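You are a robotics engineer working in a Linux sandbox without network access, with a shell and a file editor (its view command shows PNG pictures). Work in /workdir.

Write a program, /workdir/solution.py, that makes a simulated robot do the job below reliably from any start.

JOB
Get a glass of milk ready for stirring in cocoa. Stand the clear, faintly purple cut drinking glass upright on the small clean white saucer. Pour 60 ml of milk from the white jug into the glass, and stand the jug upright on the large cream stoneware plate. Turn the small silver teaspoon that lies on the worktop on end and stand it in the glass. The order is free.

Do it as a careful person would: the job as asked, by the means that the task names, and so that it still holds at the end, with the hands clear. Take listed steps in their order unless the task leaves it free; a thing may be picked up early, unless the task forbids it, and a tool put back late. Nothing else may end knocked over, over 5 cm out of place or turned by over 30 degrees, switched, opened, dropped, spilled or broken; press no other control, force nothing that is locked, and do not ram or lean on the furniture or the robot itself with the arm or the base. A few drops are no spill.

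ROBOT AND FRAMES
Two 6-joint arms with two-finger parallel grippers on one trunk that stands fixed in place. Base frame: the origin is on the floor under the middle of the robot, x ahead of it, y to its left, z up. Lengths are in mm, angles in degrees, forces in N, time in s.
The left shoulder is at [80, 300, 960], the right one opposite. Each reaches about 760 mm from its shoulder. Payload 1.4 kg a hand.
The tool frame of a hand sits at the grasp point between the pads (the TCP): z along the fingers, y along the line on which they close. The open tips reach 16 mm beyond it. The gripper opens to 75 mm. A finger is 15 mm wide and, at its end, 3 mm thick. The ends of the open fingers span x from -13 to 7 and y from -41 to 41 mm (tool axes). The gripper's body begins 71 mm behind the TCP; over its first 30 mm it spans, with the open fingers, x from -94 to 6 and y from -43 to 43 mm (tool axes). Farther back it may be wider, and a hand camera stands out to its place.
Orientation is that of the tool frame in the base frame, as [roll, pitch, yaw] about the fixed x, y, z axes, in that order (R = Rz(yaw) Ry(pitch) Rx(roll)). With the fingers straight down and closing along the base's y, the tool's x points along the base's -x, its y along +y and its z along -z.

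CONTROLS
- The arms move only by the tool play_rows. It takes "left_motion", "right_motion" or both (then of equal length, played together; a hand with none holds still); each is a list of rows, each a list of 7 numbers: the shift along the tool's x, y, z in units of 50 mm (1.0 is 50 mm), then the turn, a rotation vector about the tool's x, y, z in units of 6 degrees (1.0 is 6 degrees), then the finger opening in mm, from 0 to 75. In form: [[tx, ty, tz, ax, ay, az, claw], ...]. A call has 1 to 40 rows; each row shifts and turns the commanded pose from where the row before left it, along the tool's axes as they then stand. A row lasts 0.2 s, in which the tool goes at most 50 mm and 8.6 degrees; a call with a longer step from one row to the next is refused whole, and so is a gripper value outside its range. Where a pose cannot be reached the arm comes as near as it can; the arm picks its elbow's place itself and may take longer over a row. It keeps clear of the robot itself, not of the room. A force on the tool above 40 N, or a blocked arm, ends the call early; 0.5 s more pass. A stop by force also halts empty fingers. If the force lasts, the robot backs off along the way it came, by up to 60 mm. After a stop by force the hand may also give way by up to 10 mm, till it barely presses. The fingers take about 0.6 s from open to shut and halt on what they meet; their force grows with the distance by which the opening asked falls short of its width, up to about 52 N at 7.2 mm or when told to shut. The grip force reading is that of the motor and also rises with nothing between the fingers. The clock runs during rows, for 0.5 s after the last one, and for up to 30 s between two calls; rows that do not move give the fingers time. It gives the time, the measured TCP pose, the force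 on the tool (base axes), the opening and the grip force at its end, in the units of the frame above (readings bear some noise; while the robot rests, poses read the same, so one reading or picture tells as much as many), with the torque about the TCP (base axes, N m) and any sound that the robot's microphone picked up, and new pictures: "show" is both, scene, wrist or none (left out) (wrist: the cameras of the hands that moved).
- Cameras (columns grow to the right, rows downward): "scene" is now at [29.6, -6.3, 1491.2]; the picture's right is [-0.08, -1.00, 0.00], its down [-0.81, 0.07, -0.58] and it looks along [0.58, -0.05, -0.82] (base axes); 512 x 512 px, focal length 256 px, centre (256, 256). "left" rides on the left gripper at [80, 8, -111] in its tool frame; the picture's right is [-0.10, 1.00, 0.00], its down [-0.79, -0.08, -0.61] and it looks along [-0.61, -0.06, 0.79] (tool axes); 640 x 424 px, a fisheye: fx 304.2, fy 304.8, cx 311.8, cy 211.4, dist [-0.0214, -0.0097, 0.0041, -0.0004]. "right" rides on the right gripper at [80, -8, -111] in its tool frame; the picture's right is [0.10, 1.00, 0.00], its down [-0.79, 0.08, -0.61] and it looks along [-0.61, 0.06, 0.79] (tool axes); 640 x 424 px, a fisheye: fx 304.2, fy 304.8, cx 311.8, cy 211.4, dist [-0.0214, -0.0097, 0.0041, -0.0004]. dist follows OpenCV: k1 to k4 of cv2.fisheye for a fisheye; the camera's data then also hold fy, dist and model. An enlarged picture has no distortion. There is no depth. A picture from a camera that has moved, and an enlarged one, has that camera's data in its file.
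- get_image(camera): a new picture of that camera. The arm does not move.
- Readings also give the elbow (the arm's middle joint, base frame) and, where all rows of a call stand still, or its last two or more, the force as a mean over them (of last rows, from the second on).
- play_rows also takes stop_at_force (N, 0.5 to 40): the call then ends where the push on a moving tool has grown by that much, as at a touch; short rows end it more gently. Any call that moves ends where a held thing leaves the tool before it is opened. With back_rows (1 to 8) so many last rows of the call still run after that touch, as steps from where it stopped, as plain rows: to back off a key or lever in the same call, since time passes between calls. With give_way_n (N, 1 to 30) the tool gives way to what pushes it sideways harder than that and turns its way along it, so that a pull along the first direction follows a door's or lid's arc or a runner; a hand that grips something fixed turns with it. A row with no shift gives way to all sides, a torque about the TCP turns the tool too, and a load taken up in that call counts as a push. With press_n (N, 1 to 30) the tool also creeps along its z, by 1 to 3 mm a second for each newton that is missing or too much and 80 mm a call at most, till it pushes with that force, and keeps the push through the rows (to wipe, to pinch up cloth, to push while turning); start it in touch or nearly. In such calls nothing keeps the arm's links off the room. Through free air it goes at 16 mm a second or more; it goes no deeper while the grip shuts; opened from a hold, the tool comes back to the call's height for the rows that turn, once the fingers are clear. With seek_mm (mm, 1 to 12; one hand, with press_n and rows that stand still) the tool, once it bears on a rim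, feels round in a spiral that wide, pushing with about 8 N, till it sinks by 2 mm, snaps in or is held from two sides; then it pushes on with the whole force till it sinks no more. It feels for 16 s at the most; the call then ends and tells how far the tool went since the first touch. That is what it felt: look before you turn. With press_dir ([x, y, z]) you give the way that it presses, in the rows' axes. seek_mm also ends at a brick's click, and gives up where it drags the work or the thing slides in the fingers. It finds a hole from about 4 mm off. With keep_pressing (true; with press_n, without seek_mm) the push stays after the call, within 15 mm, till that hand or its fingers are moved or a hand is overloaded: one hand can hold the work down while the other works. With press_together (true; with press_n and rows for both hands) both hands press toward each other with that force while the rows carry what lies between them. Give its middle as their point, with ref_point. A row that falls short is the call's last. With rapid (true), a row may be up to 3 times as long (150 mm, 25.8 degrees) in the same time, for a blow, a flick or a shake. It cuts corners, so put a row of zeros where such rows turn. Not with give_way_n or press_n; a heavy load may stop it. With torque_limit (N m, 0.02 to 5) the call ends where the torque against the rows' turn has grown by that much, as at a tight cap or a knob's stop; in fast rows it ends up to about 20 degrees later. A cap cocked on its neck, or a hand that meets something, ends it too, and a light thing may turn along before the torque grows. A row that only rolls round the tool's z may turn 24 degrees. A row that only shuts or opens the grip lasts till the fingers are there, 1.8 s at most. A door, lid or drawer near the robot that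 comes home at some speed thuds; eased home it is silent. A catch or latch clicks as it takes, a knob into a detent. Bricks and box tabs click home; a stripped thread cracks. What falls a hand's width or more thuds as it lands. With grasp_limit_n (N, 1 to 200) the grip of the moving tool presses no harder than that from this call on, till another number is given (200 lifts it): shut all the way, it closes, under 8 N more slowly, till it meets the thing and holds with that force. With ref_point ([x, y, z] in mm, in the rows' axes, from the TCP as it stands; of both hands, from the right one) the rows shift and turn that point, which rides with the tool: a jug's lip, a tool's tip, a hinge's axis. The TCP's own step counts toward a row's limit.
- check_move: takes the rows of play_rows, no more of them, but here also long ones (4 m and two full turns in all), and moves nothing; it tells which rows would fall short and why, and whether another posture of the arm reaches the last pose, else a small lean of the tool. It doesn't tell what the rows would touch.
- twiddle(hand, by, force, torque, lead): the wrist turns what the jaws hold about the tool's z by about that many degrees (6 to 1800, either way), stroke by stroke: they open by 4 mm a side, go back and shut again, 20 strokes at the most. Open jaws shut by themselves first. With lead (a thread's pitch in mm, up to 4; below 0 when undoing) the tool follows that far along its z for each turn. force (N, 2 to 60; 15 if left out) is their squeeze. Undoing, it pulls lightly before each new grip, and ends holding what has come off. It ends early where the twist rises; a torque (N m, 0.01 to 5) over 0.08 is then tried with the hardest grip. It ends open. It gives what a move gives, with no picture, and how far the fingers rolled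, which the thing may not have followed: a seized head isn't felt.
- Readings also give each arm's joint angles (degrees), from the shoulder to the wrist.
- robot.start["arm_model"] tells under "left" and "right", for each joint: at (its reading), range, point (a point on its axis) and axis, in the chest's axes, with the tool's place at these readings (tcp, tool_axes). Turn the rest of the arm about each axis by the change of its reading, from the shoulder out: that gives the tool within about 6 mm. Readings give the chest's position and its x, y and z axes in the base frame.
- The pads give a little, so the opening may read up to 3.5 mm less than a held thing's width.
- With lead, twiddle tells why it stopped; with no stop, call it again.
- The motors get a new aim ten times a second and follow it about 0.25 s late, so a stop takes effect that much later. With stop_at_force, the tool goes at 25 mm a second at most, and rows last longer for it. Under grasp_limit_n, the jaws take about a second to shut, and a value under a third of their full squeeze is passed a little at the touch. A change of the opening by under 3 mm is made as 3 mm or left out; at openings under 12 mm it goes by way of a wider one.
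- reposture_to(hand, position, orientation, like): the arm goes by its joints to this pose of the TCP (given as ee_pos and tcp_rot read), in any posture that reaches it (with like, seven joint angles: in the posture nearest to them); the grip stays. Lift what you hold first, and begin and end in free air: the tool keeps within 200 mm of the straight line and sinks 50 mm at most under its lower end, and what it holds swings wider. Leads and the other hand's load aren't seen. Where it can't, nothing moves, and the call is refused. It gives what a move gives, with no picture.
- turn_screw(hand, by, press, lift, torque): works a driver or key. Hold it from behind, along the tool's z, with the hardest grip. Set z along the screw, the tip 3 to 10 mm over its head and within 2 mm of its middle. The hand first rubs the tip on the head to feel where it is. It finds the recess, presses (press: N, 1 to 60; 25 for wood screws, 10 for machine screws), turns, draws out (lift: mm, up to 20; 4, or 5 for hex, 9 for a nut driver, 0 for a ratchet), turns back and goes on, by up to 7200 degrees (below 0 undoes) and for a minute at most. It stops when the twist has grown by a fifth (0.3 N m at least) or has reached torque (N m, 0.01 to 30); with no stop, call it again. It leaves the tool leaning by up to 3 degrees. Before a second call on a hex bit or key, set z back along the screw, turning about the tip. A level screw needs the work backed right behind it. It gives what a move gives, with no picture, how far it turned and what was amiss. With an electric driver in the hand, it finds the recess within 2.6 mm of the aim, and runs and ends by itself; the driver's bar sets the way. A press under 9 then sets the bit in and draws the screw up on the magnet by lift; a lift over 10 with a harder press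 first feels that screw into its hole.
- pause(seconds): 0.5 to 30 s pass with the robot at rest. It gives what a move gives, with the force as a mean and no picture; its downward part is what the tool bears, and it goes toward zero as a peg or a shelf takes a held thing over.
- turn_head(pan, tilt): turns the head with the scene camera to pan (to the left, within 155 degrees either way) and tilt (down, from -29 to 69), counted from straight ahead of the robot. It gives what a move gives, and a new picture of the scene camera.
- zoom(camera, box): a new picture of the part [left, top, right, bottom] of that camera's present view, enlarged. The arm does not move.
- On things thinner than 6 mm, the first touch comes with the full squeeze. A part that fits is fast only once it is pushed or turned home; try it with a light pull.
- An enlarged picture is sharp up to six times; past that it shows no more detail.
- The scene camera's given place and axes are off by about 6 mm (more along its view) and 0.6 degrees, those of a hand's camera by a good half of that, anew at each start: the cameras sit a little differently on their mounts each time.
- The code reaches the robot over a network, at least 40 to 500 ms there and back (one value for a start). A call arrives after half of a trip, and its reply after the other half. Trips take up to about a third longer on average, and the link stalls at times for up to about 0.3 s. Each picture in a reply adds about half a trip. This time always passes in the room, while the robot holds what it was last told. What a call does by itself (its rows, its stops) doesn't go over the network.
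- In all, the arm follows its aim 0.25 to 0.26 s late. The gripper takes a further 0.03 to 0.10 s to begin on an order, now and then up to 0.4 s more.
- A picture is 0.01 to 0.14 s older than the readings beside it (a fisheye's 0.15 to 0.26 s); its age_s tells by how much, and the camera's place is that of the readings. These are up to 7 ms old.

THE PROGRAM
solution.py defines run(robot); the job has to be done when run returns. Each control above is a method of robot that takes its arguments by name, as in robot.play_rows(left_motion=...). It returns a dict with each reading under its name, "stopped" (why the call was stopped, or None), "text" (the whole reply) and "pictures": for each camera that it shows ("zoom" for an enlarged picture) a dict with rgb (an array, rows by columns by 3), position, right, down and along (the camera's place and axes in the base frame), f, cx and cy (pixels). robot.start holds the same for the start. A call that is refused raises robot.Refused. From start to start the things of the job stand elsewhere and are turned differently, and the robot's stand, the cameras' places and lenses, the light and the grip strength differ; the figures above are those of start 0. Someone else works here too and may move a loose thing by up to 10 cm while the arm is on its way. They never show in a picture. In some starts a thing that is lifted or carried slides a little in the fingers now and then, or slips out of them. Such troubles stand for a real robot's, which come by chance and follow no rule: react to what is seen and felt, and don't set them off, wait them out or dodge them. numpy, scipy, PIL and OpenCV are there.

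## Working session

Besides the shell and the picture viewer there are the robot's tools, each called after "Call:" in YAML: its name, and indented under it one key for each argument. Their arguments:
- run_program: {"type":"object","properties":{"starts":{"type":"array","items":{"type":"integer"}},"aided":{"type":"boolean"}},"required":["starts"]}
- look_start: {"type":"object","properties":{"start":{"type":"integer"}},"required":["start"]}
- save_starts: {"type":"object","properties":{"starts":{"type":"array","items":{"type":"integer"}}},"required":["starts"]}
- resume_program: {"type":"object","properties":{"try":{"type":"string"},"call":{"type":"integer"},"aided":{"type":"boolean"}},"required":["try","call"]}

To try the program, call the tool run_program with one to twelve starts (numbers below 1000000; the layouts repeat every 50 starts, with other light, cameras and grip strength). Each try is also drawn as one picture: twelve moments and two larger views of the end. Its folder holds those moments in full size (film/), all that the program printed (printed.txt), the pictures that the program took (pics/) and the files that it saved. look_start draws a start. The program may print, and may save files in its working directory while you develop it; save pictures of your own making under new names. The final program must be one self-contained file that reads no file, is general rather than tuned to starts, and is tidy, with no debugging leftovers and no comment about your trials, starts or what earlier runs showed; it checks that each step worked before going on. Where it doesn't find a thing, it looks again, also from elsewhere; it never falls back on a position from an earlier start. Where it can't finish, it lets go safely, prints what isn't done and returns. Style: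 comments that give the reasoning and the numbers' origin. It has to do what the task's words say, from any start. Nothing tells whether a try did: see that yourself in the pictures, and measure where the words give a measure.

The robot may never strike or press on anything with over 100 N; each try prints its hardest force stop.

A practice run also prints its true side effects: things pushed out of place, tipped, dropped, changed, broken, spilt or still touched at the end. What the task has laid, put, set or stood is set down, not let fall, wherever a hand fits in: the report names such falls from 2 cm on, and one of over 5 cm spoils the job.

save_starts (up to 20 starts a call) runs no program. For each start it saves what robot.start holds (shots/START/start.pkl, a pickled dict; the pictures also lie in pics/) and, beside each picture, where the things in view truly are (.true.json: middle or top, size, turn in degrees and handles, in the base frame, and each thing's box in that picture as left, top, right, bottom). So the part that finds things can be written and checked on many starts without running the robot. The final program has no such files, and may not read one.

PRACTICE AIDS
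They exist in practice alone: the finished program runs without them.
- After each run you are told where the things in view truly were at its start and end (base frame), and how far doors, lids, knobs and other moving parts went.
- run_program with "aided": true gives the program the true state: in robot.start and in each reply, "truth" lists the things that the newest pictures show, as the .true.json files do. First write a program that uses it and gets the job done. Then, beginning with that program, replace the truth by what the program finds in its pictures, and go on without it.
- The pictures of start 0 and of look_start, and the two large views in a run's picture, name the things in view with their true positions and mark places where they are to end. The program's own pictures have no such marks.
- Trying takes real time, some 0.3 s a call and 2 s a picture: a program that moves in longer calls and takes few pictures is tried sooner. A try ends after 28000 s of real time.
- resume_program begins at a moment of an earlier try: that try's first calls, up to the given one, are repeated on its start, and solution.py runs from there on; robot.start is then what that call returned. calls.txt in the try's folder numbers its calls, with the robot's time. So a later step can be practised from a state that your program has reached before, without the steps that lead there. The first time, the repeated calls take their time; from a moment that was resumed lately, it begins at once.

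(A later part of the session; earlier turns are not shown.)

Call:
run_program:
  starts: [11,9,4,12,15,21,22,23,26,34,35,52]
  aided: true

```text
start 11: the program ran to its end; ended at 542 s after 282 calls; force stops 0; side effects: none; picture: runs/027_start11/film.png
truly, at the start (base frame, mm): drinking glass middle [574.0, 106.0, 955.0], turned 16.0 degrees; saucer middle [473.0, -32.0, 910.0], turned 94.0 degrees; milk jug middle [672.0, -161.0, 950.0], turned 164.0 degrees; large stoneware plate middle [530.0, -430.0, 912.0], turned -90.0 degrees; teaspoon middle [435.0, 217.0, 907.0], turned -43.0 degrees; purple glass top [574.0, 106.0, 908.0], turned 16.0 degrees; dish brush middle [480.0, 550.0, 920.0], turned -90.0 degrees; notepad middle [697.0, -320.0, 904.0], turned -90.0 degrees; left crockery cupboard door middle [427.0, 293.0, 506.0], turned to 0.0 degrees (shut 0.0, open 108.0); mug middle [705.0, 132.0, 947.0], turned -115.0 degrees; side plate middle [742.0, 310.0, 910.0], turned -90.0 degrees; right crockery cupboard door middle [427.0, -115.0, 506.0], turned to 0.0 degrees (shut 0.0, open 108.0)
truly, at the end (base frame, mm): drinking glass middle [446.0, -201.0, 955.0], turned 10.0 degrees; saucer middle [473.0, -32.0, 910.0], turned 94.0 degrees; milk jug middle [633.0, -50.0, 950.0], turned -130.0 degrees; large stoneware plate middle [530.0, -430.0, 912.0], turned -90.0 degrees; teaspoon middle [435.0, 217.0, 907.0], turned -43.0 degrees; purple glass top [446.0, -201.0, 908.0], turned 10.0 degrees; dish brush middle [480.0, 550.0, 920.0], turned -90.0 degrees; sink plug middle [680.0, 595.0, 914.0], turned -90.0 degrees; mug middle [725.0, -490.0, 947.0], turned -120.0 degrees
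truly, parts that move: left crockery cupboard door turns from 0 (shut) to 108 (open) degrees: 0 at the start, 0 to 0 on the way, 0 at the end; right crockery cupboard door turns from 0 (shut) to 108 (open) degrees: 0 at the start, 0 to 0 on the way, 0 at the end; kettle switch turns from 0 (shut) to 14 (open) degrees: 0 at the start, 0 to 0 on the way, 0 at the end; wall cupboard light button slides from 0 (shut) to 2 (open) mm: -0 at the start, -0 to -0 on the way, -0 at the end; kettle lid turns from 0 (shut) to 82 (open) degrees: -0 at the start, -0 to -0 on the way, -0 at the end
Trouble: the move was stopped: stopped in row 5 (right hand): the held thing left the tool; the commanded pose is now the measured one
Trouble: the move was stopped: stopped in row 5 (left hand): the held thing left the tool; the commanded pose is now the measured one
Trouble: the glass is not where it was seen
Trouble: the glass is not where it was seen
Trouble: the glass is not where it was seen
Trouble: the glass is not where it was seen
Trouble: the glass is not where it was seen
Trouble: the glass is not where it was seen
Not done: the glass is not on the saucer; the glass holds 0 ml of milk; the jug is not on the plate; the spoon is not in the glass

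start 9: the program ran to its end; ended at 502 s after 258 calls; force stops 0; side effects: none; picture: runs/027_start9/film.png
truly, at the start (base frame, mm): drinking glass middle [512.0, 305.0, 955.0], turned -31.0 degrees; saucer middle [578.0, 62.0, 910.0], turned -179.0 degrees; milk jug middle [587.0, -79.0, 950.0], turned 87.0 degrees; large stoneware plate middle [530.0, -330.0, 912.0], turned -90.0 degrees; teaspoon middle [447.0, 150.0, 907.0], turned 113.0 degrees; purple glass top [512.0, 305.0, 908.0], turned -31.0 degrees; dish brush middle [480.0, 650.0, 920.0], turned -90.0 degrees; notepad middle [697.0, -220.0, 904.0], turned -90.0 degrees; left crockery cupboard door middle [427.0, 393.0, 506.0], turned to 0.0 degrees (shut 0.0, open 108.0); mug middle [705.0, 232.0, 947.0], turned -115.0 degrees; mug middle [725.0, -390.0, 947.0], turned -120.0 degrees
truly, at the end (base frame, mm): drinking glass middle [578.0, 63.0, 961.0], turned -30.0 degrees; saucer middle [578.0, 62.0, 910.0], turned -179.0 degrees; milk jug middle [525.0, -343.0, 958.0], turned -98.0 degrees; large stoneware plate middle [530.0, -330.0, 912.0], turned -90.0 degrees; teaspoon middle [584.0, 50.0, 981.0], turned 134.0 degrees; purple glass top [578.0, 63.0, 914.0], turned -30.0 degrees; dish brush middle [480.0, 650.0, 920.0], turned -90.0 degrees; sink plug middle [680.0, 695.0, 914.0], turned -90.0 degrees; kitchen scale tare button middle [669.0, -650.0, 919.0], slid to -0.0 (shut 0.0, open 2.0)
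truly, parts that move: left crockery cupboard door turns from 0 (shut) to 108 (open) degrees: 0 at the start, 0 to 0 on the way, 0 at the end; kitchen scale tare button slides from 0 (shut) to 2 (open) mm: -0 at the start, -0 to -0 on the way, -0 at the end; kettle switch turns from 0 (shut) to 14 (open) degrees: 0 at the start, 0 to 0 on the way, 0 at the end; kettle lid turns from 0 (shut) to 82 (open) degrees: -0 at the start, -0 to -0 on the way, -0 at the end; wall cupboard light button slides from 0 (shut) to 2 (open) mm: -0 at the start, -0 to -0 on the way, -0 at the end; right crockery cupboard door turns from 0 (shut) to 108 (open) degrees: 0 at the start, 0 to 0 on the way, 0 at the end
Trouble: the jug is not in the fingers
Done; the glass holds 60 ml of milk.

start 4: the program ran to its end; ended at 364 s after 197 calls; force stops 0; side effects: none; picture: runs/027_start4/film.png
truly, at the start (base frame, mm): drinking glass middle [511.0, 464.0, 955.0], turned 91.0 degrees; saucer middle [660.0, 167.0, 910.0], turned 20.0 degrees; milk jug middle [532.0, -3.0, 950.0], turned -109.0 degrees; large stoneware plate middle [530.0, -230.0, 912.0], turned -90.0 degrees; teaspoon middle [437.0, 233.0, 907.0], turned 111.0 degrees; purple glass top [511.0, 464.0, 908.0], turned 91.0 degrees; dish brush middle [480.0, 750.0, 920.0], turned -90.0 degrees; mug middle [725.0, -290.0, 947.0], turned -120.0 degrees; notepad middle [697.0, -120.0, 904.0], turned -90.0 degrees; left crockery cupboard door middle [427.0, 493.0, 506.0], turned to 0.0 degrees (shut 0.0, open 108.0); kitchen scale tare button middle [669.0, -550.0, 919.0], slid to -0.0 (shut 0.0, open 2.0)
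truly, at the end (base frame, mm): drinking glass middle [660.0, 166.0, 961.0], turned 91.0 degrees; saucer middle [660.0, 167.0, 910.0], turned 20.0 degrees; milk jug middle [522.0, -246.0, 958.0], turned -93.0 degrees; large stoneware plate middle [530.0, -230.0, 912.0], turned -90.0 degrees; teaspoon middle [661.0, 164.0, 976.0], turned 140.0 degrees; purple glass top [660.0, 166.0, 914.0], turned 91.0 degrees; dish brush middle [480.0, 750.0, 920.0], turned -90.0 degrees; kitchen scale tare button middle [669.0, -550.0, 919.0], slid to -0.0 (shut 0.0, open 2.0)
truly, parts that move: left crockery cupboard door turns from 0 (shut) to 108 (open) degrees: 0 at the start, 0 to 0 on the way, 0 at the end; kitchen scale tare button slides from 0 (shut) to 2 (open) mm: -0 at the start, -0 to -0 on the way, -0 at the end; kettle switch turns from 0 (shut) to 14 (open) degrees: 0 at the start, 0 to 0 on the way, 0 at the end; kettle lid turns from 0 (shut) to 82 (open) degrees: -0 at the start, -0 to -0 on the way, -0 at the end; right crockery cupboard door turns from 0 (shut) to 108 (open) degrees: 0 at the start, 0 to 0 on the way, 0 at the end
Done; the glass holds 65 ml of milk.

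start 12: the program ran to its end; ended at 533 s after 303 calls; force stops 0; side effects: none; picture: runs/027_start12/film.png
truly, at the start (base frame, mm): drinking glass middle [555.0, 248.0, 955.0], turned -102.0 degrees; saucer middle [556.0, 113.0, 910.0], turned -82.0 degrees; milk jug middle [520.0, -99.0, 950.0], turned -149.0 degrees; large stoneware plate middle [530.0, -330.0, 912.0], turned -90.0 degrees; teaspoon middle [432.0, 224.0, 907.0], turned 102.0 degrees; purple glass top [555.0, 248.0, 908.0], turned -102.0 degrees; dish brush middle [480.0, 650.0, 920.0], turned -90.0 degrees; notepad middle [697.0, -220.0, 904.0], turned -90.0 degrees; left crockery cupboard door middle [427.0, 393.0, 506.0], turned to 0.0 degrees (shut 0.0, open 108.0); mug middle [705.0, 232.0, 947.0], turned -115.0 degrees; mug middle [725.0, -390.0, 947.0], turned -120.0 degrees
truly, at the end (base frame, mm): drinking glass middle [555.0, 116.0, 961.0], turned -104.0 degrees; saucer middle [556.0, 113.0, 910.0], turned -82.0 degrees; milk jug middle [530.0, -331.0, 958.0], turned -105.0 degrees; large stoneware plate middle [530.0, -330.0, 912.0], turned -90.0 degrees; teaspoon middle [557.0, 115.0, 976.0], turned 150.0 degrees; purple glass top [555.0, 116.0, 914.0], turned -104.0 degrees; dish brush middle [480.0, 650.0, 920.0], turned -90.0 degrees; sink plug middle [680.0, 695.0, 914.0], turned -90.0 degrees; kitchen scale tare button middle [669.0, -650.0, 919.0], slid to -0.0 (shut 0.0, open 2.0)
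truly, parts that move: left crockery cupboard door turns from 0 (shut) to 108 (open) degrees: 0 at the start, 0 to 0 on the way, 0 at the end; kitchen scale tare button slides from 0 (shut) to 2 (open) mm: -0 at the start, -0 to -0 on the way, -0 at the end; kettle switch turns from 0 (shut) to 14 (open) degrees: 0 at the start, 0 to 0 on the way, 0 at the end; kettle lid turns from 0 (shut) to 82 (open) degrees: -0 at the start, -0 to -0 on the way, -0 at the end; wall cupboard light button slides from 0 (shut) to 2 (open) mm: -0 at the start, -0 to -0 on the way, -0 at the end
Trouble: the glass is not where it was seen
Trouble: the jug has slid in the fingers
Trouble: the jug has slid in the fingers
Done; the glass holds 58 ml of milk.

start 15: the program ran to its end; ended at 355 s after 190 calls; force stops 0; side effects: none; picture: runs/027_start15/film.png
truly, at the start (base frame, mm): drinking glass middle [516.0, 231.0, 955.0], turned 87.0 degrees; saucer middle [597.0, 48.0, 910.0], turned -71.0 degrees; milk jug middle [438.0, -15.0, 950.0], turned -2.0 degrees; large stoneware plate middle [480.0, -330.0, 912.0], turned -90.0 degrees; teaspoon middle [417.0, 220.0, 907.0], turned -111.0 degrees; purple glass top [516.0, 231.0, 908.0], turned 87.0 degrees; dish brush middle [430.0, 650.0, 920.0], turned -90.0 degrees; mug middle [655.0, 232.0, 947.0], turned -115.0 degrees; side plate middle [692.0, 410.0, 910.0], turned -90.0 degrees; kitchen scale tare button middle [619.0, -650.0, 919.0], slid to -0.0 (shut 0.0, open 2.0)
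truly, at the end (base frame, mm): drinking glass middle [600.0, 48.0, 961.0], turned 88.0 degrees; saucer middle [598.0, 48.0, 910.0], turned -72.0 degrees; milk jug middle [475.0, -350.0, 958.0], turned -94.0 degrees; large stoneware plate middle [480.0, -330.0, 912.0], turned -90.0 degrees; teaspoon middle [601.0, 46.0, 976.0], turned 149.0 degrees; dish brush middle [430.0, 650.0, 920.0], turned -90.0 degrees; sink plug middle [630.0, 695.0, 914.0], turned -90.0 degrees; kitchen scale tare button middle [619.0, -650.0, 919.0], slid to -0.0 (shut 0.0, open 2.0); mug middle [675.0, -390.0, 947.0], turned -120.0 degrees; side plate middle [692.0, 410.0, 910.0], turned -90.0 degrees
truly, parts that move: kitchen scale tare button slides from 0 (shut) to 2 (open) mm: -0 at the start, -0 to -0 on the way, -0 at the end; kettle switch turns from 0 (shut) to 14 (open) degrees: 0 at the start, 0 to 0 on the way, 0 at the end; kettle lid turns from 0 (shut) to 82 (open) degrees: -0 at the start, -0 to -0 on the way, -0 at the end; wall cupboard light button slides from 0 (shut) to 2 (open) mm: -0 at the start, -0 to -0 on the way, -0 at the end; left crockery cupboard door turns from 0 (shut) to 108 (open) degrees: 0 at the start, 0 to 0 on the way, 0 at the end
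Done; the glass holds 60 ml of milk.

start 21: the program ran to its end; ended at 384 s after 216 calls; force stops 0; side effects: none; picture: runs/027_start21/film.png
truly, at the start (base frame, mm): drinking glass middle [595.0, 194.0, 955.0], turned -179.0 degrees; saucer middle [595.0, 70.0, 910.0], turned 96.0 degrees; milk jug middle [543.0, -76.0, 950.0], turned -19.0 degrees; large stoneware plate middle [530.0, -330.0, 912.0], turned -90.0 degrees; teaspoon middle [447.0, 306.0, 907.0], turned -147.0 degrees; purple glass top [595.0, 194.0, 908.0], turned -179.0 degrees; dish brush middle [480.0, 650.0, 920.0], turned -90.0 degrees; notepad middle [697.0, -220.0, 904.0], turned -90.0 degrees; left crockery cupboard door middle [427.0, 393.0, 506.0], turned to 0.0 degrees (shut 0.0, open 108.0); mug middle [705.0, 232.0, 947.0], turned -115.0 degrees; mug middle [725.0, -390.0, 947.0], turned -120.0 degrees
truly, at the end (base frame, mm): drinking glass middle [592.0, 70.0, 961.0], turned -180.0 degrees; saucer middle [595.0, 70.0, 910.0], turned 96.0 degrees; milk jug middle [526.0, -347.0, 958.0], turned -94.0 degrees; large stoneware plate middle [530.0, -330.0, 912.0], turned -90.0 degrees; teaspoon middle [593.0, 68.0, 976.0], turned 140.0 degrees; dish brush middle [480.0, 650.0, 920.0], turned -90.0 degrees; kitchen scale tare button middle [669.0, -650.0, 919.0], slid to -0.0 (shut 0.0, open 2.0); sink plug middle [680.0, 695.0, 914.0], turned -90.0 degrees
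truly, parts that move: left crockery cupboard door turns from 0 (shut) to 108 (open) degrees: 0 at the start, 0 to 0 on the way, 0 at the end; kitchen scale tare button slides from 0 (shut) to 2 (open) mm: -0 at the start, -0 to -0 on the way, -0 at the end; kettle switch turns from 0 (shut) to 14 (open) degrees: 0 at the start, 0 to 0 on the way, 0 at the end; wall cupboard light button slides from 0 (shut) to 2 (open) mm: -0 at the start, -0 to -0 on the way, -0 at the end; kettle lid turns from 0 (shut) to 82 (open) degrees: -0 at the start, -0 to -0 on the way, -0 at the end
Done; the glass holds 59 ml of milk.

start 22: the program ran to its end; ended at 377 s after 205 calls; force stops 0; side effects: none; picture: runs/027_start22/film.png
truly, at the start (base frame, mm): drinking glass middle [515.0, 324.0, 955.0], turned -1.0 degrees; saucer middle [663.0, 154.0, 910.0], turned -6.0 degrees; milk jug middle [500.0, 26.0, 950.0], turned 134.0 degrees; large stoneware plate middle [530.0, -230.0, 912.0], turned -90.0 degrees; teaspoon middle [423.0, 275.0, 907.0], turned -72.0 degrees; purple glass top [515.0, 324.0, 908.0], turned -1.0 degrees; mug middle [705.0, 332.0, 947.0], turned -115.0 degrees; mug middle [725.0, -290.0, 947.0], turned -120.0 degrees; notepad middle [697.0, -120.0, 904.0], turned -90.0 degrees; left crockery cupboard door middle [427.0, 493.0, 506.0], turned to 0.0 degrees (shut 0.0, open 108.0); kitchen scale tare button middle [669.0, -550.0, 919.0], slid to -0.0 (shut 0.0, open 2.0)
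truly, at the end (base frame, mm): drinking glass middle [663.0, 151.0, 961.0], turned -1.0 degrees; saucer middle [663.0, 154.0, 910.0], turned -5.0 degrees; milk jug middle [527.0, -247.0, 958.0], turned -83.0 degrees; large stoneware plate middle [530.0, -230.0, 912.0], turned -90.0 degrees; teaspoon middle [673.0, 141.0, 980.0], turned 166.0 degrees; purple glass top [663.0, 151.0, 914.0], turned -1.0 degrees; dish brush middle [480.0, 750.0, 920.0], turned -90.0 degrees; kitchen scale tare button middle [669.0, -550.0, 919.0], slid to -0.0 (shut 0.0, open 2.0)
truly, parts that move: left crockery cupboard door turns from 0 (shut) to 108 (open) degrees: 0 at the start, 0 to 0 on the way, 0 at the end; kitchen scale tare button slides from 0 (shut) to 2 (open) mm: -0 at the start, -0 to -0 on the way, -0 at the end; kettle switch turns from 0 (shut) to 14 (open) degrees: 0 at the start, 0 to 0 on the way, 0 at the end; kettle lid turns from 0 (shut) to 82 (open) degrees: -0 at the start, -0 to -0 on the way, -0 at the end
Done; the glass holds 59 ml of milk.

start 23: the program ran to its end; ended at 461 s after 267 calls; force stops 0; side effects: none; picture: runs/027_start23/film.png
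truly, at the start (base frame, mm): drinking glass middle [562.0, 268.0, 955.0], turned 18.0 degrees; saucer middle [615.0, 44.0, 910.0], turned -73.0 degrees; milk jug middle [570.0, -108.0, 950.0], turned -90.0 degrees; large stoneware plate middle [530.0, -330.0, 912.0], turned -90.0 degrees; teaspoon middle [440.0, 331.0, 907.0], turned 50.0 degrees; purple glass top [562.0, 268.0, 908.0], turned 18.0 degrees; dish brush middle [480.0, 650.0, 920.0], turned -90.0 degrees; notepad middle [697.0, -220.0, 904.0], turned -90.0 degrees; left crockery cupboard door middle [427.0, 393.0, 506.0], turned to 0.0 degrees (shut 0.0, open 108.0); mug middle [705.0, 232.0, 947.0], turned -115.0 degrees; mug middle [725.0, -390.0, 947.0], turned -120.0 degrees; side plate middle [742.0, 410.0, 910.0], turned -90.0 degrees
truly, at the end (base frame, mm): drinking glass middle [618.0, 43.0, 961.0], turned 22.0 degrees; saucer middle [616.0, 44.0, 910.0], turned -73.0 degrees; milk jug middle [512.0, -335.0, 958.0], turned -154.0 degrees; large stoneware plate middle [530.0, -330.0, 912.0], turned -90.0 degrees; teaspoon middle [619.0, 41.0, 976.0], turned 166.0 degrees; dish brush middle [480.0, 650.0, 920.0], turned -90.0 degrees; sink plug middle [680.0, 695.0, 914.0], turned -90.0 degrees; kitchen scale tare button middle [669.0, -650.0, 919.0], slid to -0.0 (shut 0.0, open 2.0)
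truly, parts that move: left crockery cupboard door turns from 0 (shut) to 108 (open) degrees: 0 at the start, 0 to 0 on the way, 0 at the end; kitchen scale tare button slides from 0 (shut) to 2 (open) mm: -0 at the start, -0 to -0 on the way, -0 at the end; kettle switch turns from 0 (shut) to 14 (open) degrees: 0 at the start, 0 to 0 on the way, 0 at the end; kettle lid turns from 0 (shut) to 82 (open) degrees: -0 at the start, -0 to -0 on the way, -0 at the end; wall cupboard light button slides from 0 (shut) to 2 (open) mm: -0 at the start, -0 to -0 on the way, -0 at the end
Trouble: the jug has slid in the fingers
Trouble: the glass has slid in the fingers
Done; the glass holds 61 ml of milk.

start 26: the program ran to its end; ended at 546 s after 248 calls; force stops 0; side effects: none; picture: runs/027_start26/film.png
truly, at the start (base frame, mm): drinking glass middle [565.0, 308.0, 955.0], turned 95.0 degrees; saucer middle [595.0, 168.0, 910.0], turned 95.0 degrees; milk jug middle [498.0, -12.0, 950.0], turned 5.0 degrees; large stoneware plate middle [530.0, -230.0, 912.0], turned -90.0 degrees; teaspoon middle [480.0, 235.0, 907.0], turned -85.0 degrees; purple glass top [565.0, 308.0, 908.0], turned 95.0 degrees; mug middle [705.0, 332.0, 947.0], turned -115.0 degrees; mug middle [725.0, -290.0, 947.0], turned -120.0 degrees; notepad middle [697.0, -120.0, 904.0], turned -90.0 degrees; kitchen scale tare button middle [669.0, -550.0, 919.0], slid to -0.0 (shut 0.0, open 2.0); left crockery cupboard door middle [427.0, 493.0, 506.0], turned to 0.0 degrees (shut 0.0, open 108.0)
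truly, at the end (base frame, mm): drinking glass middle [593.0, 168.0, 961.0], turned 148.0 degrees; saucer middle [594.0, 168.0, 910.0], turned 95.0 degrees; milk jug middle [524.0, -247.0, 958.0], turned -101.0 degrees; large stoneware plate middle [530.0, -230.0, 912.0], turned -90.0 degrees; teaspoon middle [594.0, 164.0, 976.0], turned 152.0 degrees; purple glass top [593.0, 168.0, 914.0], turned 148.0 degrees; dish brush middle [480.0, 750.0, 920.0], turned -90.0 degrees; kitchen scale tare button middle [669.0, -550.0, 919.0], slid to -0.0 (shut 0.0, open 2.0)
truly, parts that move: kitchen scale tare button slides from 0 (shut) to 2 (open) mm: -0 at the start, -0 to -0 on the way, -0 at the end; left crockery cupboard door turns from 0 (shut) to 108 (open) degrees: 0 at the start, 0 to 0 on the way, 0 at the end; kettle switch turns from 0 (shut) to 14 (open) degrees: 0 at the start, 0 to 0 on the way, 0 at the end; kettle lid turns from 0 (shut) to 82 (open) degrees: -0 at the start, -0 to -0 on the way, -0 at the end; right crockery cupboard door turns from 0 (shut) to 108 (open) degrees: 0 at the start, 0 to 0 on the way, 0 at the end
Trouble: the move was stopped: stopped in row 4 (left hand): the held thing left the tool; the commanded pose is now the measured one
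Trouble: the spoon is not in the fingers
Done; the glass holds 60 ml of milk.

start 34: the program ran to its end; ended at 706 s after 354 calls; force stops 0; side effects: none; picture: runs/027_start34/film.png
truly, at the start (base frame, mm): drinking glass middle [582.0, 190.0, 955.0], turned -43.0 degrees; saucer middle [647.0, -1.0, 910.0], turned -80.0 degrees; milk jug middle [591.0, -160.0, 950.0], turned 156.0 degrees; large stoneware plate middle [580.0, -380.0, 912.0], turned -90.0 degrees; teaspoon middle [472.0, 219.0, 907.0], turned -110.0 degrees; purple glass top [582.0, 190.0, 908.0], turned -43.0 degrees; dish brush middle [530.0, 600.0, 920.0], turned -90.0 degrees; mug middle [755.0, 182.0, 947.0], turned -115.0 degrees; left crockery cupboard door middle [477.0, 343.0, 506.0], turned to 0.0 degrees (shut 0.0, open 108.0); side plate middle [792.0, 360.0, 910.0], turned -90.0 degrees; notepad middle [747.0, -270.0, 904.0], turned -90.0 degrees
truly, at the end (base frame, mm): drinking glass middle [495.0, -108.0, 955.0], turned -23.0 degrees; saucer middle [647.0, -1.0, 910.0], turned -80.0 degrees; milk jug middle [503.0, 25.0, 950.0], turned -109.0 degrees; large stoneware plate middle [580.0, -380.0, 912.0], turned -90.0 degrees; teaspoon middle [472.0, 219.0, 907.0], turned -110.0 degrees; dish brush middle [530.0, 600.0, 920.0], turned -90.0 degrees
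truly, parts that move: left crockery cupboard door turns from 0 (shut) to 108 (open) degrees: 0 at the start, 0 to 0 on the way, 0 at the end; kettle switch turns from 0 (shut) to 14 (open) degrees: 0 at the start, 0 to 0 on the way, 0 at the end
Trouble: the move was stopped: stopped in row 5 (left hand): the held thing left the tool; the commanded pose is now the measured one
Trouble: the glass is not where it was seen
Trouble: the glass is not where it was seen
Trouble: the glass is not where it was seen
Trouble: the glass is not where it was seen
Trouble: the glass is not where it was seen
Trouble: the glass is not where it was seen
Trouble: the glass is not where it was seen
Trouble: the glass is not where it was seen
Trouble: the glass is not where it was seen
Trouble: the glass is not where it was seen
Not done: the glass is not on the saucer; the glass holds 0 ml of milk; the jug is not on the plate; the spoon is not in the glass

start 35: the program ran to its end; ended at 375 s after 193 calls; force stops 0; side effects: none; picture: runs/027_start35/film.png
truly, at the start (base frame, mm): drinking glass middle [538.0, 301.0, 955.0], turned 111.0 degrees; saucer middle [644.0, 4.0, 910.0], turned -58.0 degrees; milk jug middle [493.0, -106.0, 950.0], turned -104.0 degrees; large stoneware plate middle [530.0, -330.0, 912.0], turned -90.0 degrees; teaspoon middle [443.0, 109.0, 907.0], turned 134.0 degrees; purple glass top [538.0, 301.0, 908.0], turned 111.0 degrees; dish brush middle [480.0, 650.0, 920.0], turned -90.0 degrees; notepad middle [697.0, -220.0, 904.0], turned -90.0 degrees; left crockery cupboard door middle [427.0, 393.0, 506.0], turned to 0.0 degrees (shut 0.0, open 108.0); mug middle [705.0, 232.0, 947.0], turned -115.0 degrees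; mug middle [725.0, -390.0, 947.0], turned -120.0 degrees
truly, at the end (base frame, mm): drinking glass middle [642.0, 8.0, 961.0], turned 111.0 degrees; saucer middle [643.0, 6.0, 910.0], turned -59.0 degrees; milk jug middle [524.0, -343.0, 958.0], turned -94.0 degrees; large stoneware plate middle [530.0, -330.0, 912.0], turned -90.0 degrees; teaspoon middle [642.0, 5.0, 976.0], turned 139.0 degrees; dish brush middle [480.0, 650.0, 920.0], turned -90.0 degrees; sink plug middle [680.0, 695.0, 914.0], turned -90.0 degrees; kitchen scale tare button middle [669.0, -650.0, 919.0], slid to -0.0 (shut 0.0, open 2.0); mug middle [725.0, -390.0, 947.0], turned -120.0 degrees
truly, parts that move: left crockery cupboard door turns from 0 (shut) to 108 (open) degrees: 0 at the start, 0 to 0 on the way, 0 at the end; kitchen scale tare button slides from 0 (shut) to 2 (open) mm: -0 at the start, -0 to -0 on the way, -0 at the end; kettle switch turns from 0 (shut) to 14 (open) degrees: 0 at the start, 0 to 0 on the way, 0 at the end; kettle lid turns from 0 (shut) to 82 (open) degrees: -0 at the start, -0 to -0 on the way, -0 at the end; wall cupboard light button slides from 0 (shut) to 2 (open) mm: -0 at the start, -0 to -0 on the way, -0 at the end; right crockery cupboard door turns from 0 (shut) to 108 (open) degrees: 0 at the start, 0 to 0 on the way, 0 at the end
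Done; the glass holds 58 ml of milk.

start 52: the program ran to its end; ended at 715 s after 350 calls; force stops 0; side effects: none; picture: runs/027_start52/film.png
truly, at the start (base frame, mm): drinking glass middle [630.0, 335.0, 955.0], turned 12.0 degrees; saucer middle [568.0, 77.0, 910.0], turned 163.0 degrees; milk jug middle [732.0, -56.0, 950.0], turned 178.0 degrees; large stoneware plate middle [630.0, -330.0, 912.0], turned -90.0 degrees; teaspoon middle [544.0, 310.0, 907.0], turned 83.0 degrees; purple glass top [630.0, 335.0, 908.0], turned 12.0 degrees; dish brush middle [580.0, 650.0, 920.0], turned -90.0 degrees; notepad middle [797.0, -220.0, 904.0], turned -90.0 degrees; left crockery cupboard door middle [527.0, 393.0, 506.0], turned to 0.0 degrees (shut 0.0, open 108.0); mug middle [805.0, 232.0, 947.0], turned -115.0 degrees; mug middle [825.0, -390.0, 947.0], turned -120.0 degrees
truly, at the end (base frame, mm): drinking glass middle [569.0, -92.0, 955.0], turned 8.0 degrees; saucer middle [593.0, 20.0, 910.0], turned 162.0 degrees; milk jug middle [578.0, -233.0, 971.0], turned -102.0 degrees; large stoneware plate middle [630.0, -330.0, 912.0], turned -90.0 degrees; teaspoon middle [544.0, 310.0, 907.0], turned 83.0 degrees; purple glass top [569.0, -92.0, 908.0], turned 8.0 degrees; dish brush middle [580.0, 650.0, 920.0], turned -90.0 degrees
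truly, parts that move: left crockery cupboard door turns from 0 (shut) to 108 (open) degrees: 0 at the start, 0 to 0 on the way, 0 at the end; kitchen scale tare button slides from 0 (shut) to 2 (open) mm: -0 at the start, -0 to -0 on the way, -0 at the end; kettle switch turns from 0 (shut) to 14 (open) degrees: 0 at the start, 0 to 0 on the way, 0 at the end; kettle lid turns from 0 (shut) to 82 (open) degrees: -0 at the start, -0 to -0 on the way, -0 at the end
Trouble: the right arm has not followed
Trouble: the right arm has not followed
Trouble: the right arm has not followed
Trouble: the right arm has not followed
Trouble: the right arm has not followed
Trouble: the right arm has not followed
Trouble: the right arm has not followed
Trouble: the right arm has not followed
Trouble: the right arm has not followed
Trouble: the right arm has not followed
Trouble: the jug has slid in the fingers
Trouble: the right arm has not followed
Trouble: the right arm has not followed
Trouble: the jug is not where it was seen
Trouble: the jug is not where it was seen
Trouble: the jug is not where it was seen
Trouble: the jug is not to be seen
Trouble: the jug is not to be seen
Not done: the glass is not on the saucer; the glass holds 0 ml of milk; the jug is not on the plate; the spoon is not in the glass
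```

```bash
cd /workdir; grep -E '^[0-9]+ t' runs/027_start11/notes.txt | grep -v -E "find (plate|saucer|spoon)| leg " | cut -c1-150 | head -70
```

```text
23 t60 cal (array([-0.2,  0.1, -0.1, -1. ,  1.3, -1.7]), array([ 57. , 298.3, 964.3])) (array([-0.1,  0.1,  0.1,  0.4,  0.3, -0.1]), array([  64.3, -2
26 t60 find glass 0.57 [573. 105. 900.] err [-1.  -1.3  0. ]  
26 t60 find jug 0.77 [ 687. -166.  900.] err [-4.2  0.5  0. ] 29 
26 t60 == shift jug right 5.8 [625.   0. 900.]
28 t81 confirm jug 0.38 [ 686. -165.  897.] err [-4.9  1.8 -3.4] 23 moved [-0.7  1.3] rival 0.38
30 t83 confirm jug 0.42 [ 687. -167.  896.] err [-4.1 -0.1 -4.3] 22 moved [ 0.8 -1.9] rival 0.42
35 t88 at grip jug right [-0.8 -2.2 -0.1] 0.3 w 75.0
36 t90 gripped 61.6 88.0
41 t98 STOP stopped in row 5 (right hand): the held thing left the tool; the commanded pose is now the measured one
41 t98 TROUBLE the move was stopped: stopped in row 5 (right hand): the held thing left the tool; the com
41 t98 == recover
48 t107 find glass 0.69 [573. 104. 900.] err [-0.7 -1.6  0. ]  
48 t107 find jug 0.84 [641. -33. 900.] err [-1.9 -1.8  0. ] -0 
48 t107 == shift jug right 4.6 [630. -35. 900.]
50 t122 confirm jug 0.67 [641. -34. 899.] err [-2.1 -2.8 -0.9] -1 moved [-0.2 -1.1] rival 0.67
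52 t124 confirm jug 0.56 [641. -36. 898.] err [-2.4 -4.6 -1.8] -2 moved [-0.3 -1.8] rival 0.56
56 t129 at grip jug right [ 0.4 -0.1  0.9] 0.2 w 75.0
57 t131 gripped 61.4 88.0
65 t140 at set jug right [1.6 1.4 0. ] 1.5 w 61.4
72 t150 find glass 0.68 [573. 104. 900.] err [-1.  -1.9  0. ]  
72 t150 find jug 1.02 [632. -32. 900.] err [-0.1 -2.3  0. ] -2 
72 t150 == shift glass left 3.8 [ 447. -198.  900.]
74 t164 confirm glass 0.56 [576. 107. 896.] err [ 1.8  1.4 -4. ]  moved [2.8 3.3] rival 0.56
76 t166 confirm glass 0.56 [575. 108. 897.] err [ 0.6  2.2 -3.4]  moved [-1.2  0.8] rival 0.56
82 t172 at grip glass left [ 2.5 -0.7  2.4] 0.6 w 75.0
83 t174 gripped 66.0 92.0
85 t178 STOP stopped in row 5 (left hand): the held thing left the tool; the commanded pose is now the measured one
85 t178 TROUBLE the move was stopped: stopped in row 5 (left hand): the held thing left the tool; the comm
85 t178 == recover
92 t186 find glass 0.60 [563.  71. 900.] err [ 0.3 -1.3  0. ]  
92 t186 find jug 1.02 [631. -32. 900.] err [-0.8 -2.   0. ] -2 
92 t186 == shift glass left 3.8 [ 447. -198.  900.]
94 t198 confirm glass 0.61 [564.  77. 898.] err [ 1.2  5.1 -1.6]  moved [0.9 6.4] rival 0.61
96 t200 confirm glass 0.64 [565.  74. 896.] err [ 1.7  2.1 -3.7]  moved [-0.7  1.3] rival 0.64
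99 t204 at grip glass left [ 2.6 -0.9 -0.2] 0.6 w 75.0
100 t205 gripped 66.9 90.0
108 t216 at set glass left [ 2.1 -1.1  1. ] 0.4 w 66.9
115 t227 find glass 0.71 [ 447. -200.  900.] err [0.8 1.  0. ]  
115 t227 find jug 1.01 [631. -32. 900.] err [-0.8 -2.   0. ] -2 
115 t227 == pour jug right 0.0 [ 447. -316.  925.]
121 t250 confirm jug 0.70 [631. -32. 899.] err [-1.3 -2.3 -1.3] -2 moved [-0.5 -0.2] rival 0.70
123 t253 confirm jug 0.59 [632. -34. 898.] err [-0.3 -4.  -2.1] -2 moved [ 1.  -1.8] rival 0.59
125 t256 at grip jug right [0.3 0.4 1.8] 0.5 w 75.0
126 t258 gripped 62.0 76.0
127 t258 confirm glass 0.01 [ 448. -197.  900.] err [ 1.6  3.6 -0.4]  moved [0.8 2.6] rival 0.06
130 t258 find glass 0.09 [ 448. -196.  900.] err [1.8 4.7 0. ]  
130 t258 TROUBLE the glass is not where it was seen
130 t258 == recover
132 t262 at set jug right [3.5 1.4 0.1] 1.2 w 61.8
141 t279 find glass 0.70 [ 447. -200.  900.] err [0.8 1.  0. ]  
141 t279 find jug 1.00 [635. -32. 900.] err [-1.1 -2.7  0. ] -2 
141 t279 == pour jug right 0.0 [ 447. -316.  925.]
147 t302 confirm jug 0.69 [634. -33. 898.] err [-1.5 -3.6 -1.5] -2 moved [-0.4 -0.9] rival 0.69
149 t304 confirm jug 0.58 [634. -34. 898.] err [-1.6 -5.1 -1.6] -2 moved [-0.1 -1.4] rival 0.58
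154 t310 at grip jug right [-1.6  0.9 -1.2] 0.1 w 74.8
155 t311 gripped 63.8 73.0
156 t311 confirm glass 0.01 [ 445. -185.  893.] err [-1.1 16.  -6.9]  moved [-1.9 15. ] rival 0.07
159 t311 find glass 0.08 [ 438. -199.  900.] err [-8.1  2.4  0. ]  
159 t311 TROUBLE the glass is not where it was seen
159 t311 == recover
161 t315 at set jug right [-0.7 -0.2 -0. ] 0.1 w 63.6
170 t332 find glass 0.65 [ 447. -200.  900.] err [0.5 1.  0. ]  
170 t332 find jug 0.98 [635. -33. 900.] err [-1.5 -2.7  0. ] -2 
170 t332 == pour jug right 0.0 [ 446. -316.  925.]
176 t353 confirm jug 0.68 [634. -34. 898.] err [-1.9 -3.9 -1.5] -2 moved [-0.4 -1.2] rival 0.68
178 t356 confirm jug 0.59 [634. -36. 898.] err [-2.  -5.3 -1.6] -3 moved [-0.2 -1.4] rival 0.59
183 t362 at grip jug right [-1.8 -0.5  0.4] 0.3 w 74.6
184 t363 gripped 62.7 75.0
185 t363 confirm glass 0.00 [ 451. -189.  899.] err [ 5.1 11.8 -0.6]  moved [ 4.5 10.8] rival 0.05
188 t363 find glass 0.08 [ 448. -197.  900.] err [1.8 4.1 0. ]  
```

```bash
cd /workdir; grep -E '^[0-9]+ t' runs/027_start34/notes.txt | grep -v -E "find (plate|saucer|spoon)| leg " | cut -c1-150 | head -70
```

```text
23 t62 cal (array([ 0.4, -0.2, -0. , -2.5, -0.3, -1. ]), array([ 51.4, 298.9, 964. ])) (array([-0. ,  0.1,  0. ,  4.7, -1.1, -2.1]), array([  81.3, -2
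26 t62 find glass 0.54 [580. 190. 900.] err [-2.  -0.3  0. ]  
26 t62 find jug 0.93 [ 606. -165.  900.] err [-3.3  2.8  0. ] 0 
26 t62 == shift jug right 5.5 [503.  35. 900.]
28 t84 confirm jug 0.88 [ 607. -163.  900.] err [-2.   5.1 -0.4] 0 moved [1.3 2.3] rival 0.88
30 t86 confirm jug 0.81 [ 608. -166.  898.] err [-1.3  2.3 -1.6] 0 moved [ 0.7 -2.8] rival 0.81
35 t92 at grip jug right [1.  0.7 0.5] 0.1 w 75.0
36 t94 gripped 60.5 87.0
45 t108 at set jug right [0.7 2.6 3.7] 1.1 w 60.5
52 t117 find glass 0.62 [580. 190. 900.] err [-2.  -0.3  0. ]  
52 t117 find jug 1.03 [505.  43. 900.] err [-0.9 -0.2  0. ] -2 
52 t117 == shift glass left 6.6 [ 495. -132.  900.]
54 t131 confirm glass 0.56 [582. 192. 897.] err [-0.2  2.2 -2.9]  moved [1.8 2.5] rival 0.56
56 t133 confirm glass 0.57 [582. 193. 898.] err [-0.3  2.8 -1.9]  moved [-0.1  0.5] rival 0.57
58 t136 at grip glass left [-0.1  0.1 -0.1] 0.1 w 75.0
59 t138 gripped 66.9 91.0
61 t142 STOP stopped in row 5 (left hand): the held thing left the tool; the commanded pose is now the measured one
61 t142 TROUBLE the move was stopped: stopped in row 5 (left hand): the held thing left the tool; the comm
61 t142 == recover
68 t151 find glass 0.57 [598. 155. 900.] err [-2.   0.3  0. ]  
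68 t151 find jug 1.03 [505.  43. 900.] err [-0.9 -0.2  0. ] -2 
68 t151 == shift glass left 5.4 [ 495. -132.  900.]
70 t163 confirm glass -0.00 [588. 147. 893.] err [-74.3 -34.   -7.4]  moved [-10.3  -8.3] rival 0.46
70 t163 TROUBLE the glass is not where it was seen
70 t163 == recover
75 t168 find glass 0.42 [656. 181. 900.] err [-6.5 -0.4  0. ]  
75 t168 find jug 1.02 [505.  43. 900.] err [-0.9 -0.2  0. ] -2 
75 t168 == shift glass left 6.3 [ 495. -132.  900.]
77 t182 confirm glass 0.59 [657. 185. 897.] err [-5.2  4.2 -3.3]  moved [1.3 4.6] rival 0.59
79 t184 confirm glass 0.54 [657. 186. 900.] err [-5.2  4.5 -0.4]  moved [0.1 0.3] rival 0.54
85 t191 at grip glass left [-0.5  0.5 -0.6] 0.4 w 75.0
86 t193 gripped 67.8 89.0
97 t208 at set glass left [ 1.8 -1.6  2.3] 1.3 w 67.8
104 t220 find glass 0.64 [ 503. -135.  900.] err [-1.1  0.7  0. ]  
104 t220 find jug 1.02 [505.  43. 900.] err [-0.9 -0.2  0. ] -2 
104 t220 == pour jug right 0.0 [ 495. -251.  925.]
110 t242 confirm jug 0.59 [506.  42. 901.] err [ 0.7 -1.2  0.9] -2 moved [ 1.6 -1. ] rival 0.59
112 t245 confirm jug 0.56 [507.  42. 901.] err [ 0.9 -1.   0.7] -0 moved [0.2 0.2] rival 0.56
116 t250 at grip jug right [-0.   0.6  0.9] 0.2 w 74.5
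117 t251 gripped 62.4 76.0
118 t251 confirm glass 0.00 [ 516. -125.  909.] err [12.4 10.8  8.9]  moved [13.5 10.1] rival 0.02
121 t251 find glass 0.08 [ 489. -149.  900.] err [-14.6 -12.8   0. ]  
121 t251 TROUBLE the glass is not where it was seen
121 t251 == recover
123 t256 at set jug right [ 1.3  2.  -0.4] 0.6 w 62.4
132 t272 find glass 0.64 [ 504. -135.  900.] err [-0.1  0.7  0. ]  
132 t272 find jug 1.02 [505.  42. 900.] err [-0.7 -0.5  0. ] -2 
132 t272 == pour jug right 0.0 [ 496. -251.  925.]
138 t295 confirm jug 0.59 [506.  41. 901.] err [ 0.6 -1.5  0.6] -0 moved [ 1.4 -1.1] rival 0.59
140 t297 confirm jug 0.53 [507.  41. 901.] err [ 1.3 -1.7  0.9] -1 moved [ 0.7 -0.2] rival 0.53
143 t301 at grip jug right [-0.3  0.2  0.8] 0.2 w 75.0
144 t303 gripped 63.0 75.0
145 t303 confirm glass 0.00 [ 517. -125.  909.] err [13.4 10.8  8.9]  moved [13.5 10.1] rival 0.04
148 t303 find glass 0.08 [ 490. -149.  900.] err [-13.6 -12.8   0. ]  
148 t303 TROUBLE the glass is not where it was seen
148 t303 == recover
150 t308 at set jug right [ 0.3  0.8 -0.2] 0.8 w 63.0
159 t324 find glass 0.64 [ 505. -135.  900.] err [0.6 0.7 0. ]  
159 t324 find jug 1.02 [505.  42. 900.] err [-0.  -0.8  0. ] -2 
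159 t324 == pour jug right 0.0 [ 496. -251.  925.]
165 t347 confirm jug 0.63 [506.  41. 901.] err [ 0.8 -1.1  0.9] 0 moved [ 0.8 -0.3] rival 0.63
167 t350 confirm jug 0.57 [508.  40. 901.] err [ 2.6 -2.9  0.6] -0 moved [ 1.8 -1.9] rival 0.57
170 t354 at grip jug right [-0.5  0.2  1.7] 0.2 w 75.0
171 t356 gripped 62.7 76.0
172 t356 confirm glass 0.00 [ 518. -125.  909.] err [14.  10.8  9. ]  moved [13.5 10.1] rival 0.05
175 t356 find glass 0.08 [ 491. -149.  900.] err [-12.9 -12.8   0. ]  
175 t356 TROUBLE the glass is not where it was seen
175 t356 == recover
177 t361 at set jug right [ 0.5  0.6 -0.3] 0.4 w 62.7
186 t377 find glass 0.64 [ 503. -135.  900.] err [-0.9  0.7  0. ]  
```

```bash
cd /workdir; grep -E '^[0-9]+ t' runs/027_start52/notes.txt | grep -v -E "find (plate|saucer|spoon)" | cut -c1-130 | head -150
```

```text
23 t65 cal (array([-0.3, -0.2, -0.2, -5.8,  0.8, -2.9]), array([ 36.1, 302.4, 965.5])) (array([ 0.1, -0.2, -0.1, -4.1, -1.4,  1.7]
26 t65 find glass 0.68 [630. 334. 900.] err [ 0.3 -1.   0. ]  
26 t65 find jug 0.87 [750. -58. 900.] err [-2.3 -1.3  0. ] -0 
26 t65 == shift jug right 16.7 [ 577. -327.  908.]
28 t87 confirm jug 0.45 [750. -59. 897.] err [-2.  -2.3 -2.7] -0 moved [ 0.3 -1. ] rival 0.45
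30 t90 confirm jug 0.39 [750. -59. 898.] err [-1.9 -2.5 -1.7] 0 moved [ 0.1 -0.3] rival 0.39
36 t97 at grip jug right [ 0.   1.5 -3.1] 0.2 w 75.0
37 t99 gripped 60.9 86.0
38 t101 off right 12 0.2
38 t101 leg 60.9 [  0.2   1.5 -12.3]
40 t104 off right 52 8.6
40 t104 TROUBLE the right arm has not followed
40 t104 == recover
41 t105 off right 39 6.5
42 t106 leg 60.8 [1.4 0.7 3.8]
43 t108 leg 60.8 [ 5.4  2.6 -4.9]
44 t109 off right 15 1.9
44 t109 leg 60.8 [  4.5   1.8 -14.6]
45 t110 off right 14 2.1
49 t115 at set jug right [-1.9 -2.4 -0.6] 0.6 w 60.8
51 t119 off right 15 1.5
58 t128 find glass 0.75 [630. 334. 900.] err [ 0.3 -1.   0. ]  
58 t128 find jug 1.02 [747. -60. 900.] err [-1.6 -1.2  0. ] -0 
58 t128 == shift jug right 15.8 [ 577. -327.  908.]
60 t143 confirm jug 0.51 [747. -61. 898.] err [-1.5 -1.9 -2.3] -1 moved [ 0.1 -0.7] rival 0.51
62 t146 confirm jug 0.38 [748. -62. 898.] err [-1.2 -3.6 -1.7] -1 moved [ 0.3 -1.7] rival 0.38
66 t151 at grip jug right [ 0.3  0.2 -4.4] 0.3 w 74.8
67 t153 gripped 60.5 84.0
68 t155 leg 60.5 [ 0.2  1.2 -9.1]
70 t158 off right 35 6.7
70 t158 TROUBLE the right arm has not followed
70 t158 == recover
71 t159 off right 32 5.4
71 t159 leg 60.4 [ -9.5  -3.2 -30. ]
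73 t162 off right 15 3.0
73 t162 leg 60.4 [ -4.   -8.1 -11.6]
74 t163 off right 13 2.4
75 t164 off right 33 4.6
76 t166 off right 22 2.1
76 t166 leg 60.4 [ -0.5  -0.2 -22.4]
78 t169 off right 21 2.1
78 t169 leg 60.4 [-1.2  0.4 21.2]
79 t170 off right 25 3.0
84 t176 at set jug right [-2.9  1.4  4.3] 0.3 w 60.4
91 t186 find glass 0.76 [631. 334. 900.] err [ 0.6 -1.   0. ]  
91 t186 find jug 1.00 [752. -55. 900.] err [-2.2 -1.3  0. ] -1 
91 t186 == shift jug right 16.8 [ 577. -327.  908.]
93 t200 confirm jug 0.45 [752. -56. 898.] err [-2.  -2.2 -2.3] -1 moved [ 0.3 -1. ] rival 0.45
95 t202 confirm jug 0.44 [753. -57. 897.] err [-1.3 -4.1 -3.3] -1 moved [ 0.7 -1.9] rival 0.44
100 t209 off right 12 1.5
101 t210 at grip jug right [-0.  -0.4 -4.2] 0.2 w 75.0
102 t211 gripped 59.8 81.0
103 t213 leg 59.8 [ 1.7  1.5 -2.1]
104 t215 off right 50 8.7
104 t215 TROUBLE the right arm has not followed
104 t215 == recover
105 t216 off right 40 6.7
106 t217 leg 59.7 [1.3 0.7 3.7]
107 t219 leg 59.7 [ 4.7  4.  -7. ]
108 t220 off right 15 1.0
109 t221 leg 59.7 [4.  2.3 5.8]
113 t226 at set jug right [-3.7 -1.4 -0.8] 0.8 w 59.7
120 t236 find glass 0.75 [631. 334. 900.] err [ 0.6 -1.   0. ]  
120 t236 find jug 1.02 [750. -56. 900.] err [-1.7 -1.1  0. ] -1 
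120 t236 == shift jug right 15.9 [ 577. -327.  908.]
122 t252 confirm jug 0.44 [750. -56. 898.] err [-1.5 -1.7 -2.4] -0 moved [ 0.2 -0.7] rival 0.44
124 t255 confirm jug 0.36 [749. -59. 896.] err [-3.3 -4.4 -3.7] 0 moved [-1.8 -2.7] rival 0.36
130 t263 at grip jug right [ 0.1  1.4 -2.5] 0.3 w 74.7
131 t265 gripped 60.8 86.0
132 t266 off right 14 0.4
132 t266 leg 60.8 [  2.    2.2 -14. ]
133 t267 off right 14 1.8
134 t269 off right 34 6.2
134 t269 TROUBLE the right arm has not followed
134 t269 == recover
135 t270 off right 29 4.8
135 t270 leg 60.8 [ -8.5  -2.9 -27.7]
137 t273 off right 18 3.2
137 t273 leg 60.8 [ -6.3   0.4 -16.5]
138 t274 off right 15 2.5
139 t275 off right 36 4.9
140 t278 leg 60.8 [ 0.3 -0.2  6.1]
141 t280 leg 60.8 [-2.2  2.4  6.9]
142 t281 leg 60.8 [-1.8 -0.8  9. ]
145 t284 off right 17 1.6
146 t286 at set jug right [-1.2 -1.3  0.1] 0.8 w 60.8
153 t295 find glass 0.75 [631. 334. 900.] err [ 0.6 -1.   0. ]  
153 t295 find jug 0.97 [748. -59. 900.] err [-2.1 -0.9  0. ] 0 
153 t295 == shift jug right 15.9 [ 577. -327.  908.]
155 t310 confirm jug 0.48 [748. -59. 899.] err [-2.1 -1.5 -0.7] -0 moved [ 0.1 -0.6] rival 0.48
157 t313 confirm jug 0.36 [748. -61. 897.] err [-1.8 -3.2 -3. ] 0 moved [ 0.3 -1.7] rival 0.36
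163 t321 at grip jug right [ 0.4  0.3 -4.1] 0.2 w 74.8
164 t322 gripped 60.5 84.0
165 t324 leg 60.5 [ 2.8  1.1 -4.7]
166 t326 off right 35 6.7
166 t326 TROUBLE the right arm has not followed
166 t326 == recover
167 t327 off right 30 5.2
167 t327 leg 60.5 [ -8.9  -3.  -28.2]
168 t328 off right 14 2.9
169 t330 off right 43 6.7
170 t332 leg 60.5 [1.1 0.5 0.1]
171 t334 off right 26 3.2
171 t334 leg 60.5 [ 0.7  2.8 26.1]
177 t341 at set jug right [-3.  -0.2 -0.1] 0.6 w 60.5
184 t351 find glass 0.75 [631. 334. 900.] err [ 0.6 -1.   0. ]  
184 t351 find jug 0.97 [745. -60. 900.] err [-1.8 -1.2  0. ] 0 
184 t351 == shift jug right 15.3 [ 577. -327.  908.]
186 t368 confirm jug 0.52 [745. -61. 897.] err [-1.7 -2.2 -3.3] -1 moved [ 0.1 -1. ] rival 0.52
188 t371 confirm jug 0.34 [746. -62. 896.] err [-1.4 -3.5 -3.6] 0 moved [ 0.2 -1.3] rival 0.34
192 t377 at grip jug right [-0.  -0.2  2. ] 0.2 w 74.5
193 t379 gripped 60.8 94.0
194 t380 off right 14 0.3
194 t380 leg 60.8 [  2.6   0.4 -13.4]
196 t383 off right 30 5.7
196 t383 leg 60.8 [ 5.7  4.7 28.9]
197 t384 off right 15 1.8
198 t386 leg 60.8 [-0.7 -1.2 -7.9]
199 t388 leg 60.8 [-0.9 -1.1 -4.5]
200 t390 leg 60.8 [-1.2 -2.3 -4.5]
201 t391 leg 60.8 [-1.4 -1.6 -3.8]
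204 t393 confirm plate 0.89 [ 627. -330.  900.] err [-3.2  0.3  0. ]  moved [0.1 0.3] rival 0.89
206 t397 at set jug right [ 0.8 -0.4  3. ] 0.4 w 60.8
213 t405 find glass 0.75 [630. 334. 900.] err [ 0.3 -1.   0. ]  
213 t405 find jug 0.80 [ 580. -326.  908.] err [-2.8 -0.6  0. ] -0 
213 t405 == shift glass left 4.6 [567. -88. 900.]
215 t419 confirm glass 0.43 [633. 337. 899.] err [ 2.8  1.7 -0.7]  moved [2.5 2.7] rival 0.43
217 t421 confirm glass 0.46 [631. 339. 900.] err [1.2 3.6 0.3]  moved [-1.7  2.1] rival 0.46
223 t429 at grip glass left [ 1.1 -0.2 -1.8] 0.2 w 75.0
224 t430 gripped 67.4 89.0
225 t432 leg 67.4 [-0.3 -0.1 -7.9]
226 t434 leg 67.4 [ 0.4 -1.2 -6.5]
227 t436 leg 67.4 [-1.2 -0.2 -6.2]
228 t438 leg 67.4 [-0.8 -0.1 -3.2]
229 t439 leg 67.4 [-0.8  0.3 -3.7]
230 t441 leg 67.0 [0.1 0.4 1. ]
231 t443 leg 67.0 [0.2 0.1 9.3]
235 t448 at set glass left [ 2.3 -2.3  1.9] 1.3 w 67.0
242 t458 find glass 0.83 [570. -92. 900.] err [1. 0. 0.]  
242 t458 find jug 0.80 [ 580. -326.  908.] err [-2.8 -0.6  0. ] -0 
242 t458 == pour jug right 0.0 [ 603. -203.  925.]
245 t476 confirm jug 0.75 [ 581. -325.  908.] err [-1.9  0.3  0.3] 0 moved [0.9 1. ] rival 0.75
247 t479 confirm jug 0.71 [ 580. -326.  908.] err [-2.8 -1.1  0.3] -1 moved [-0.9 -1.4] rival 0.71
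249 t483 at grip jug right [-0.8  0.6  0.4] 0.1 w 74.8
250 t484 gripped 63.4 75.0
251 t484 confirm glass 0.58 [570. -93. 900.] err [ 1.2 -0.6  0.2]  moved [ 0.1 -0.6] rival 0.58
252 t487 leg 63.4 [ 1.3  0.5 -7.6]
253 t488 leg 63.4 [ 0.6 -0.2 -2.4]
254 t490 leg 63.4 [-0.2  0.6 -2.2]
255 t492 leg 63.4 [0.3 0.2 4. ]
```

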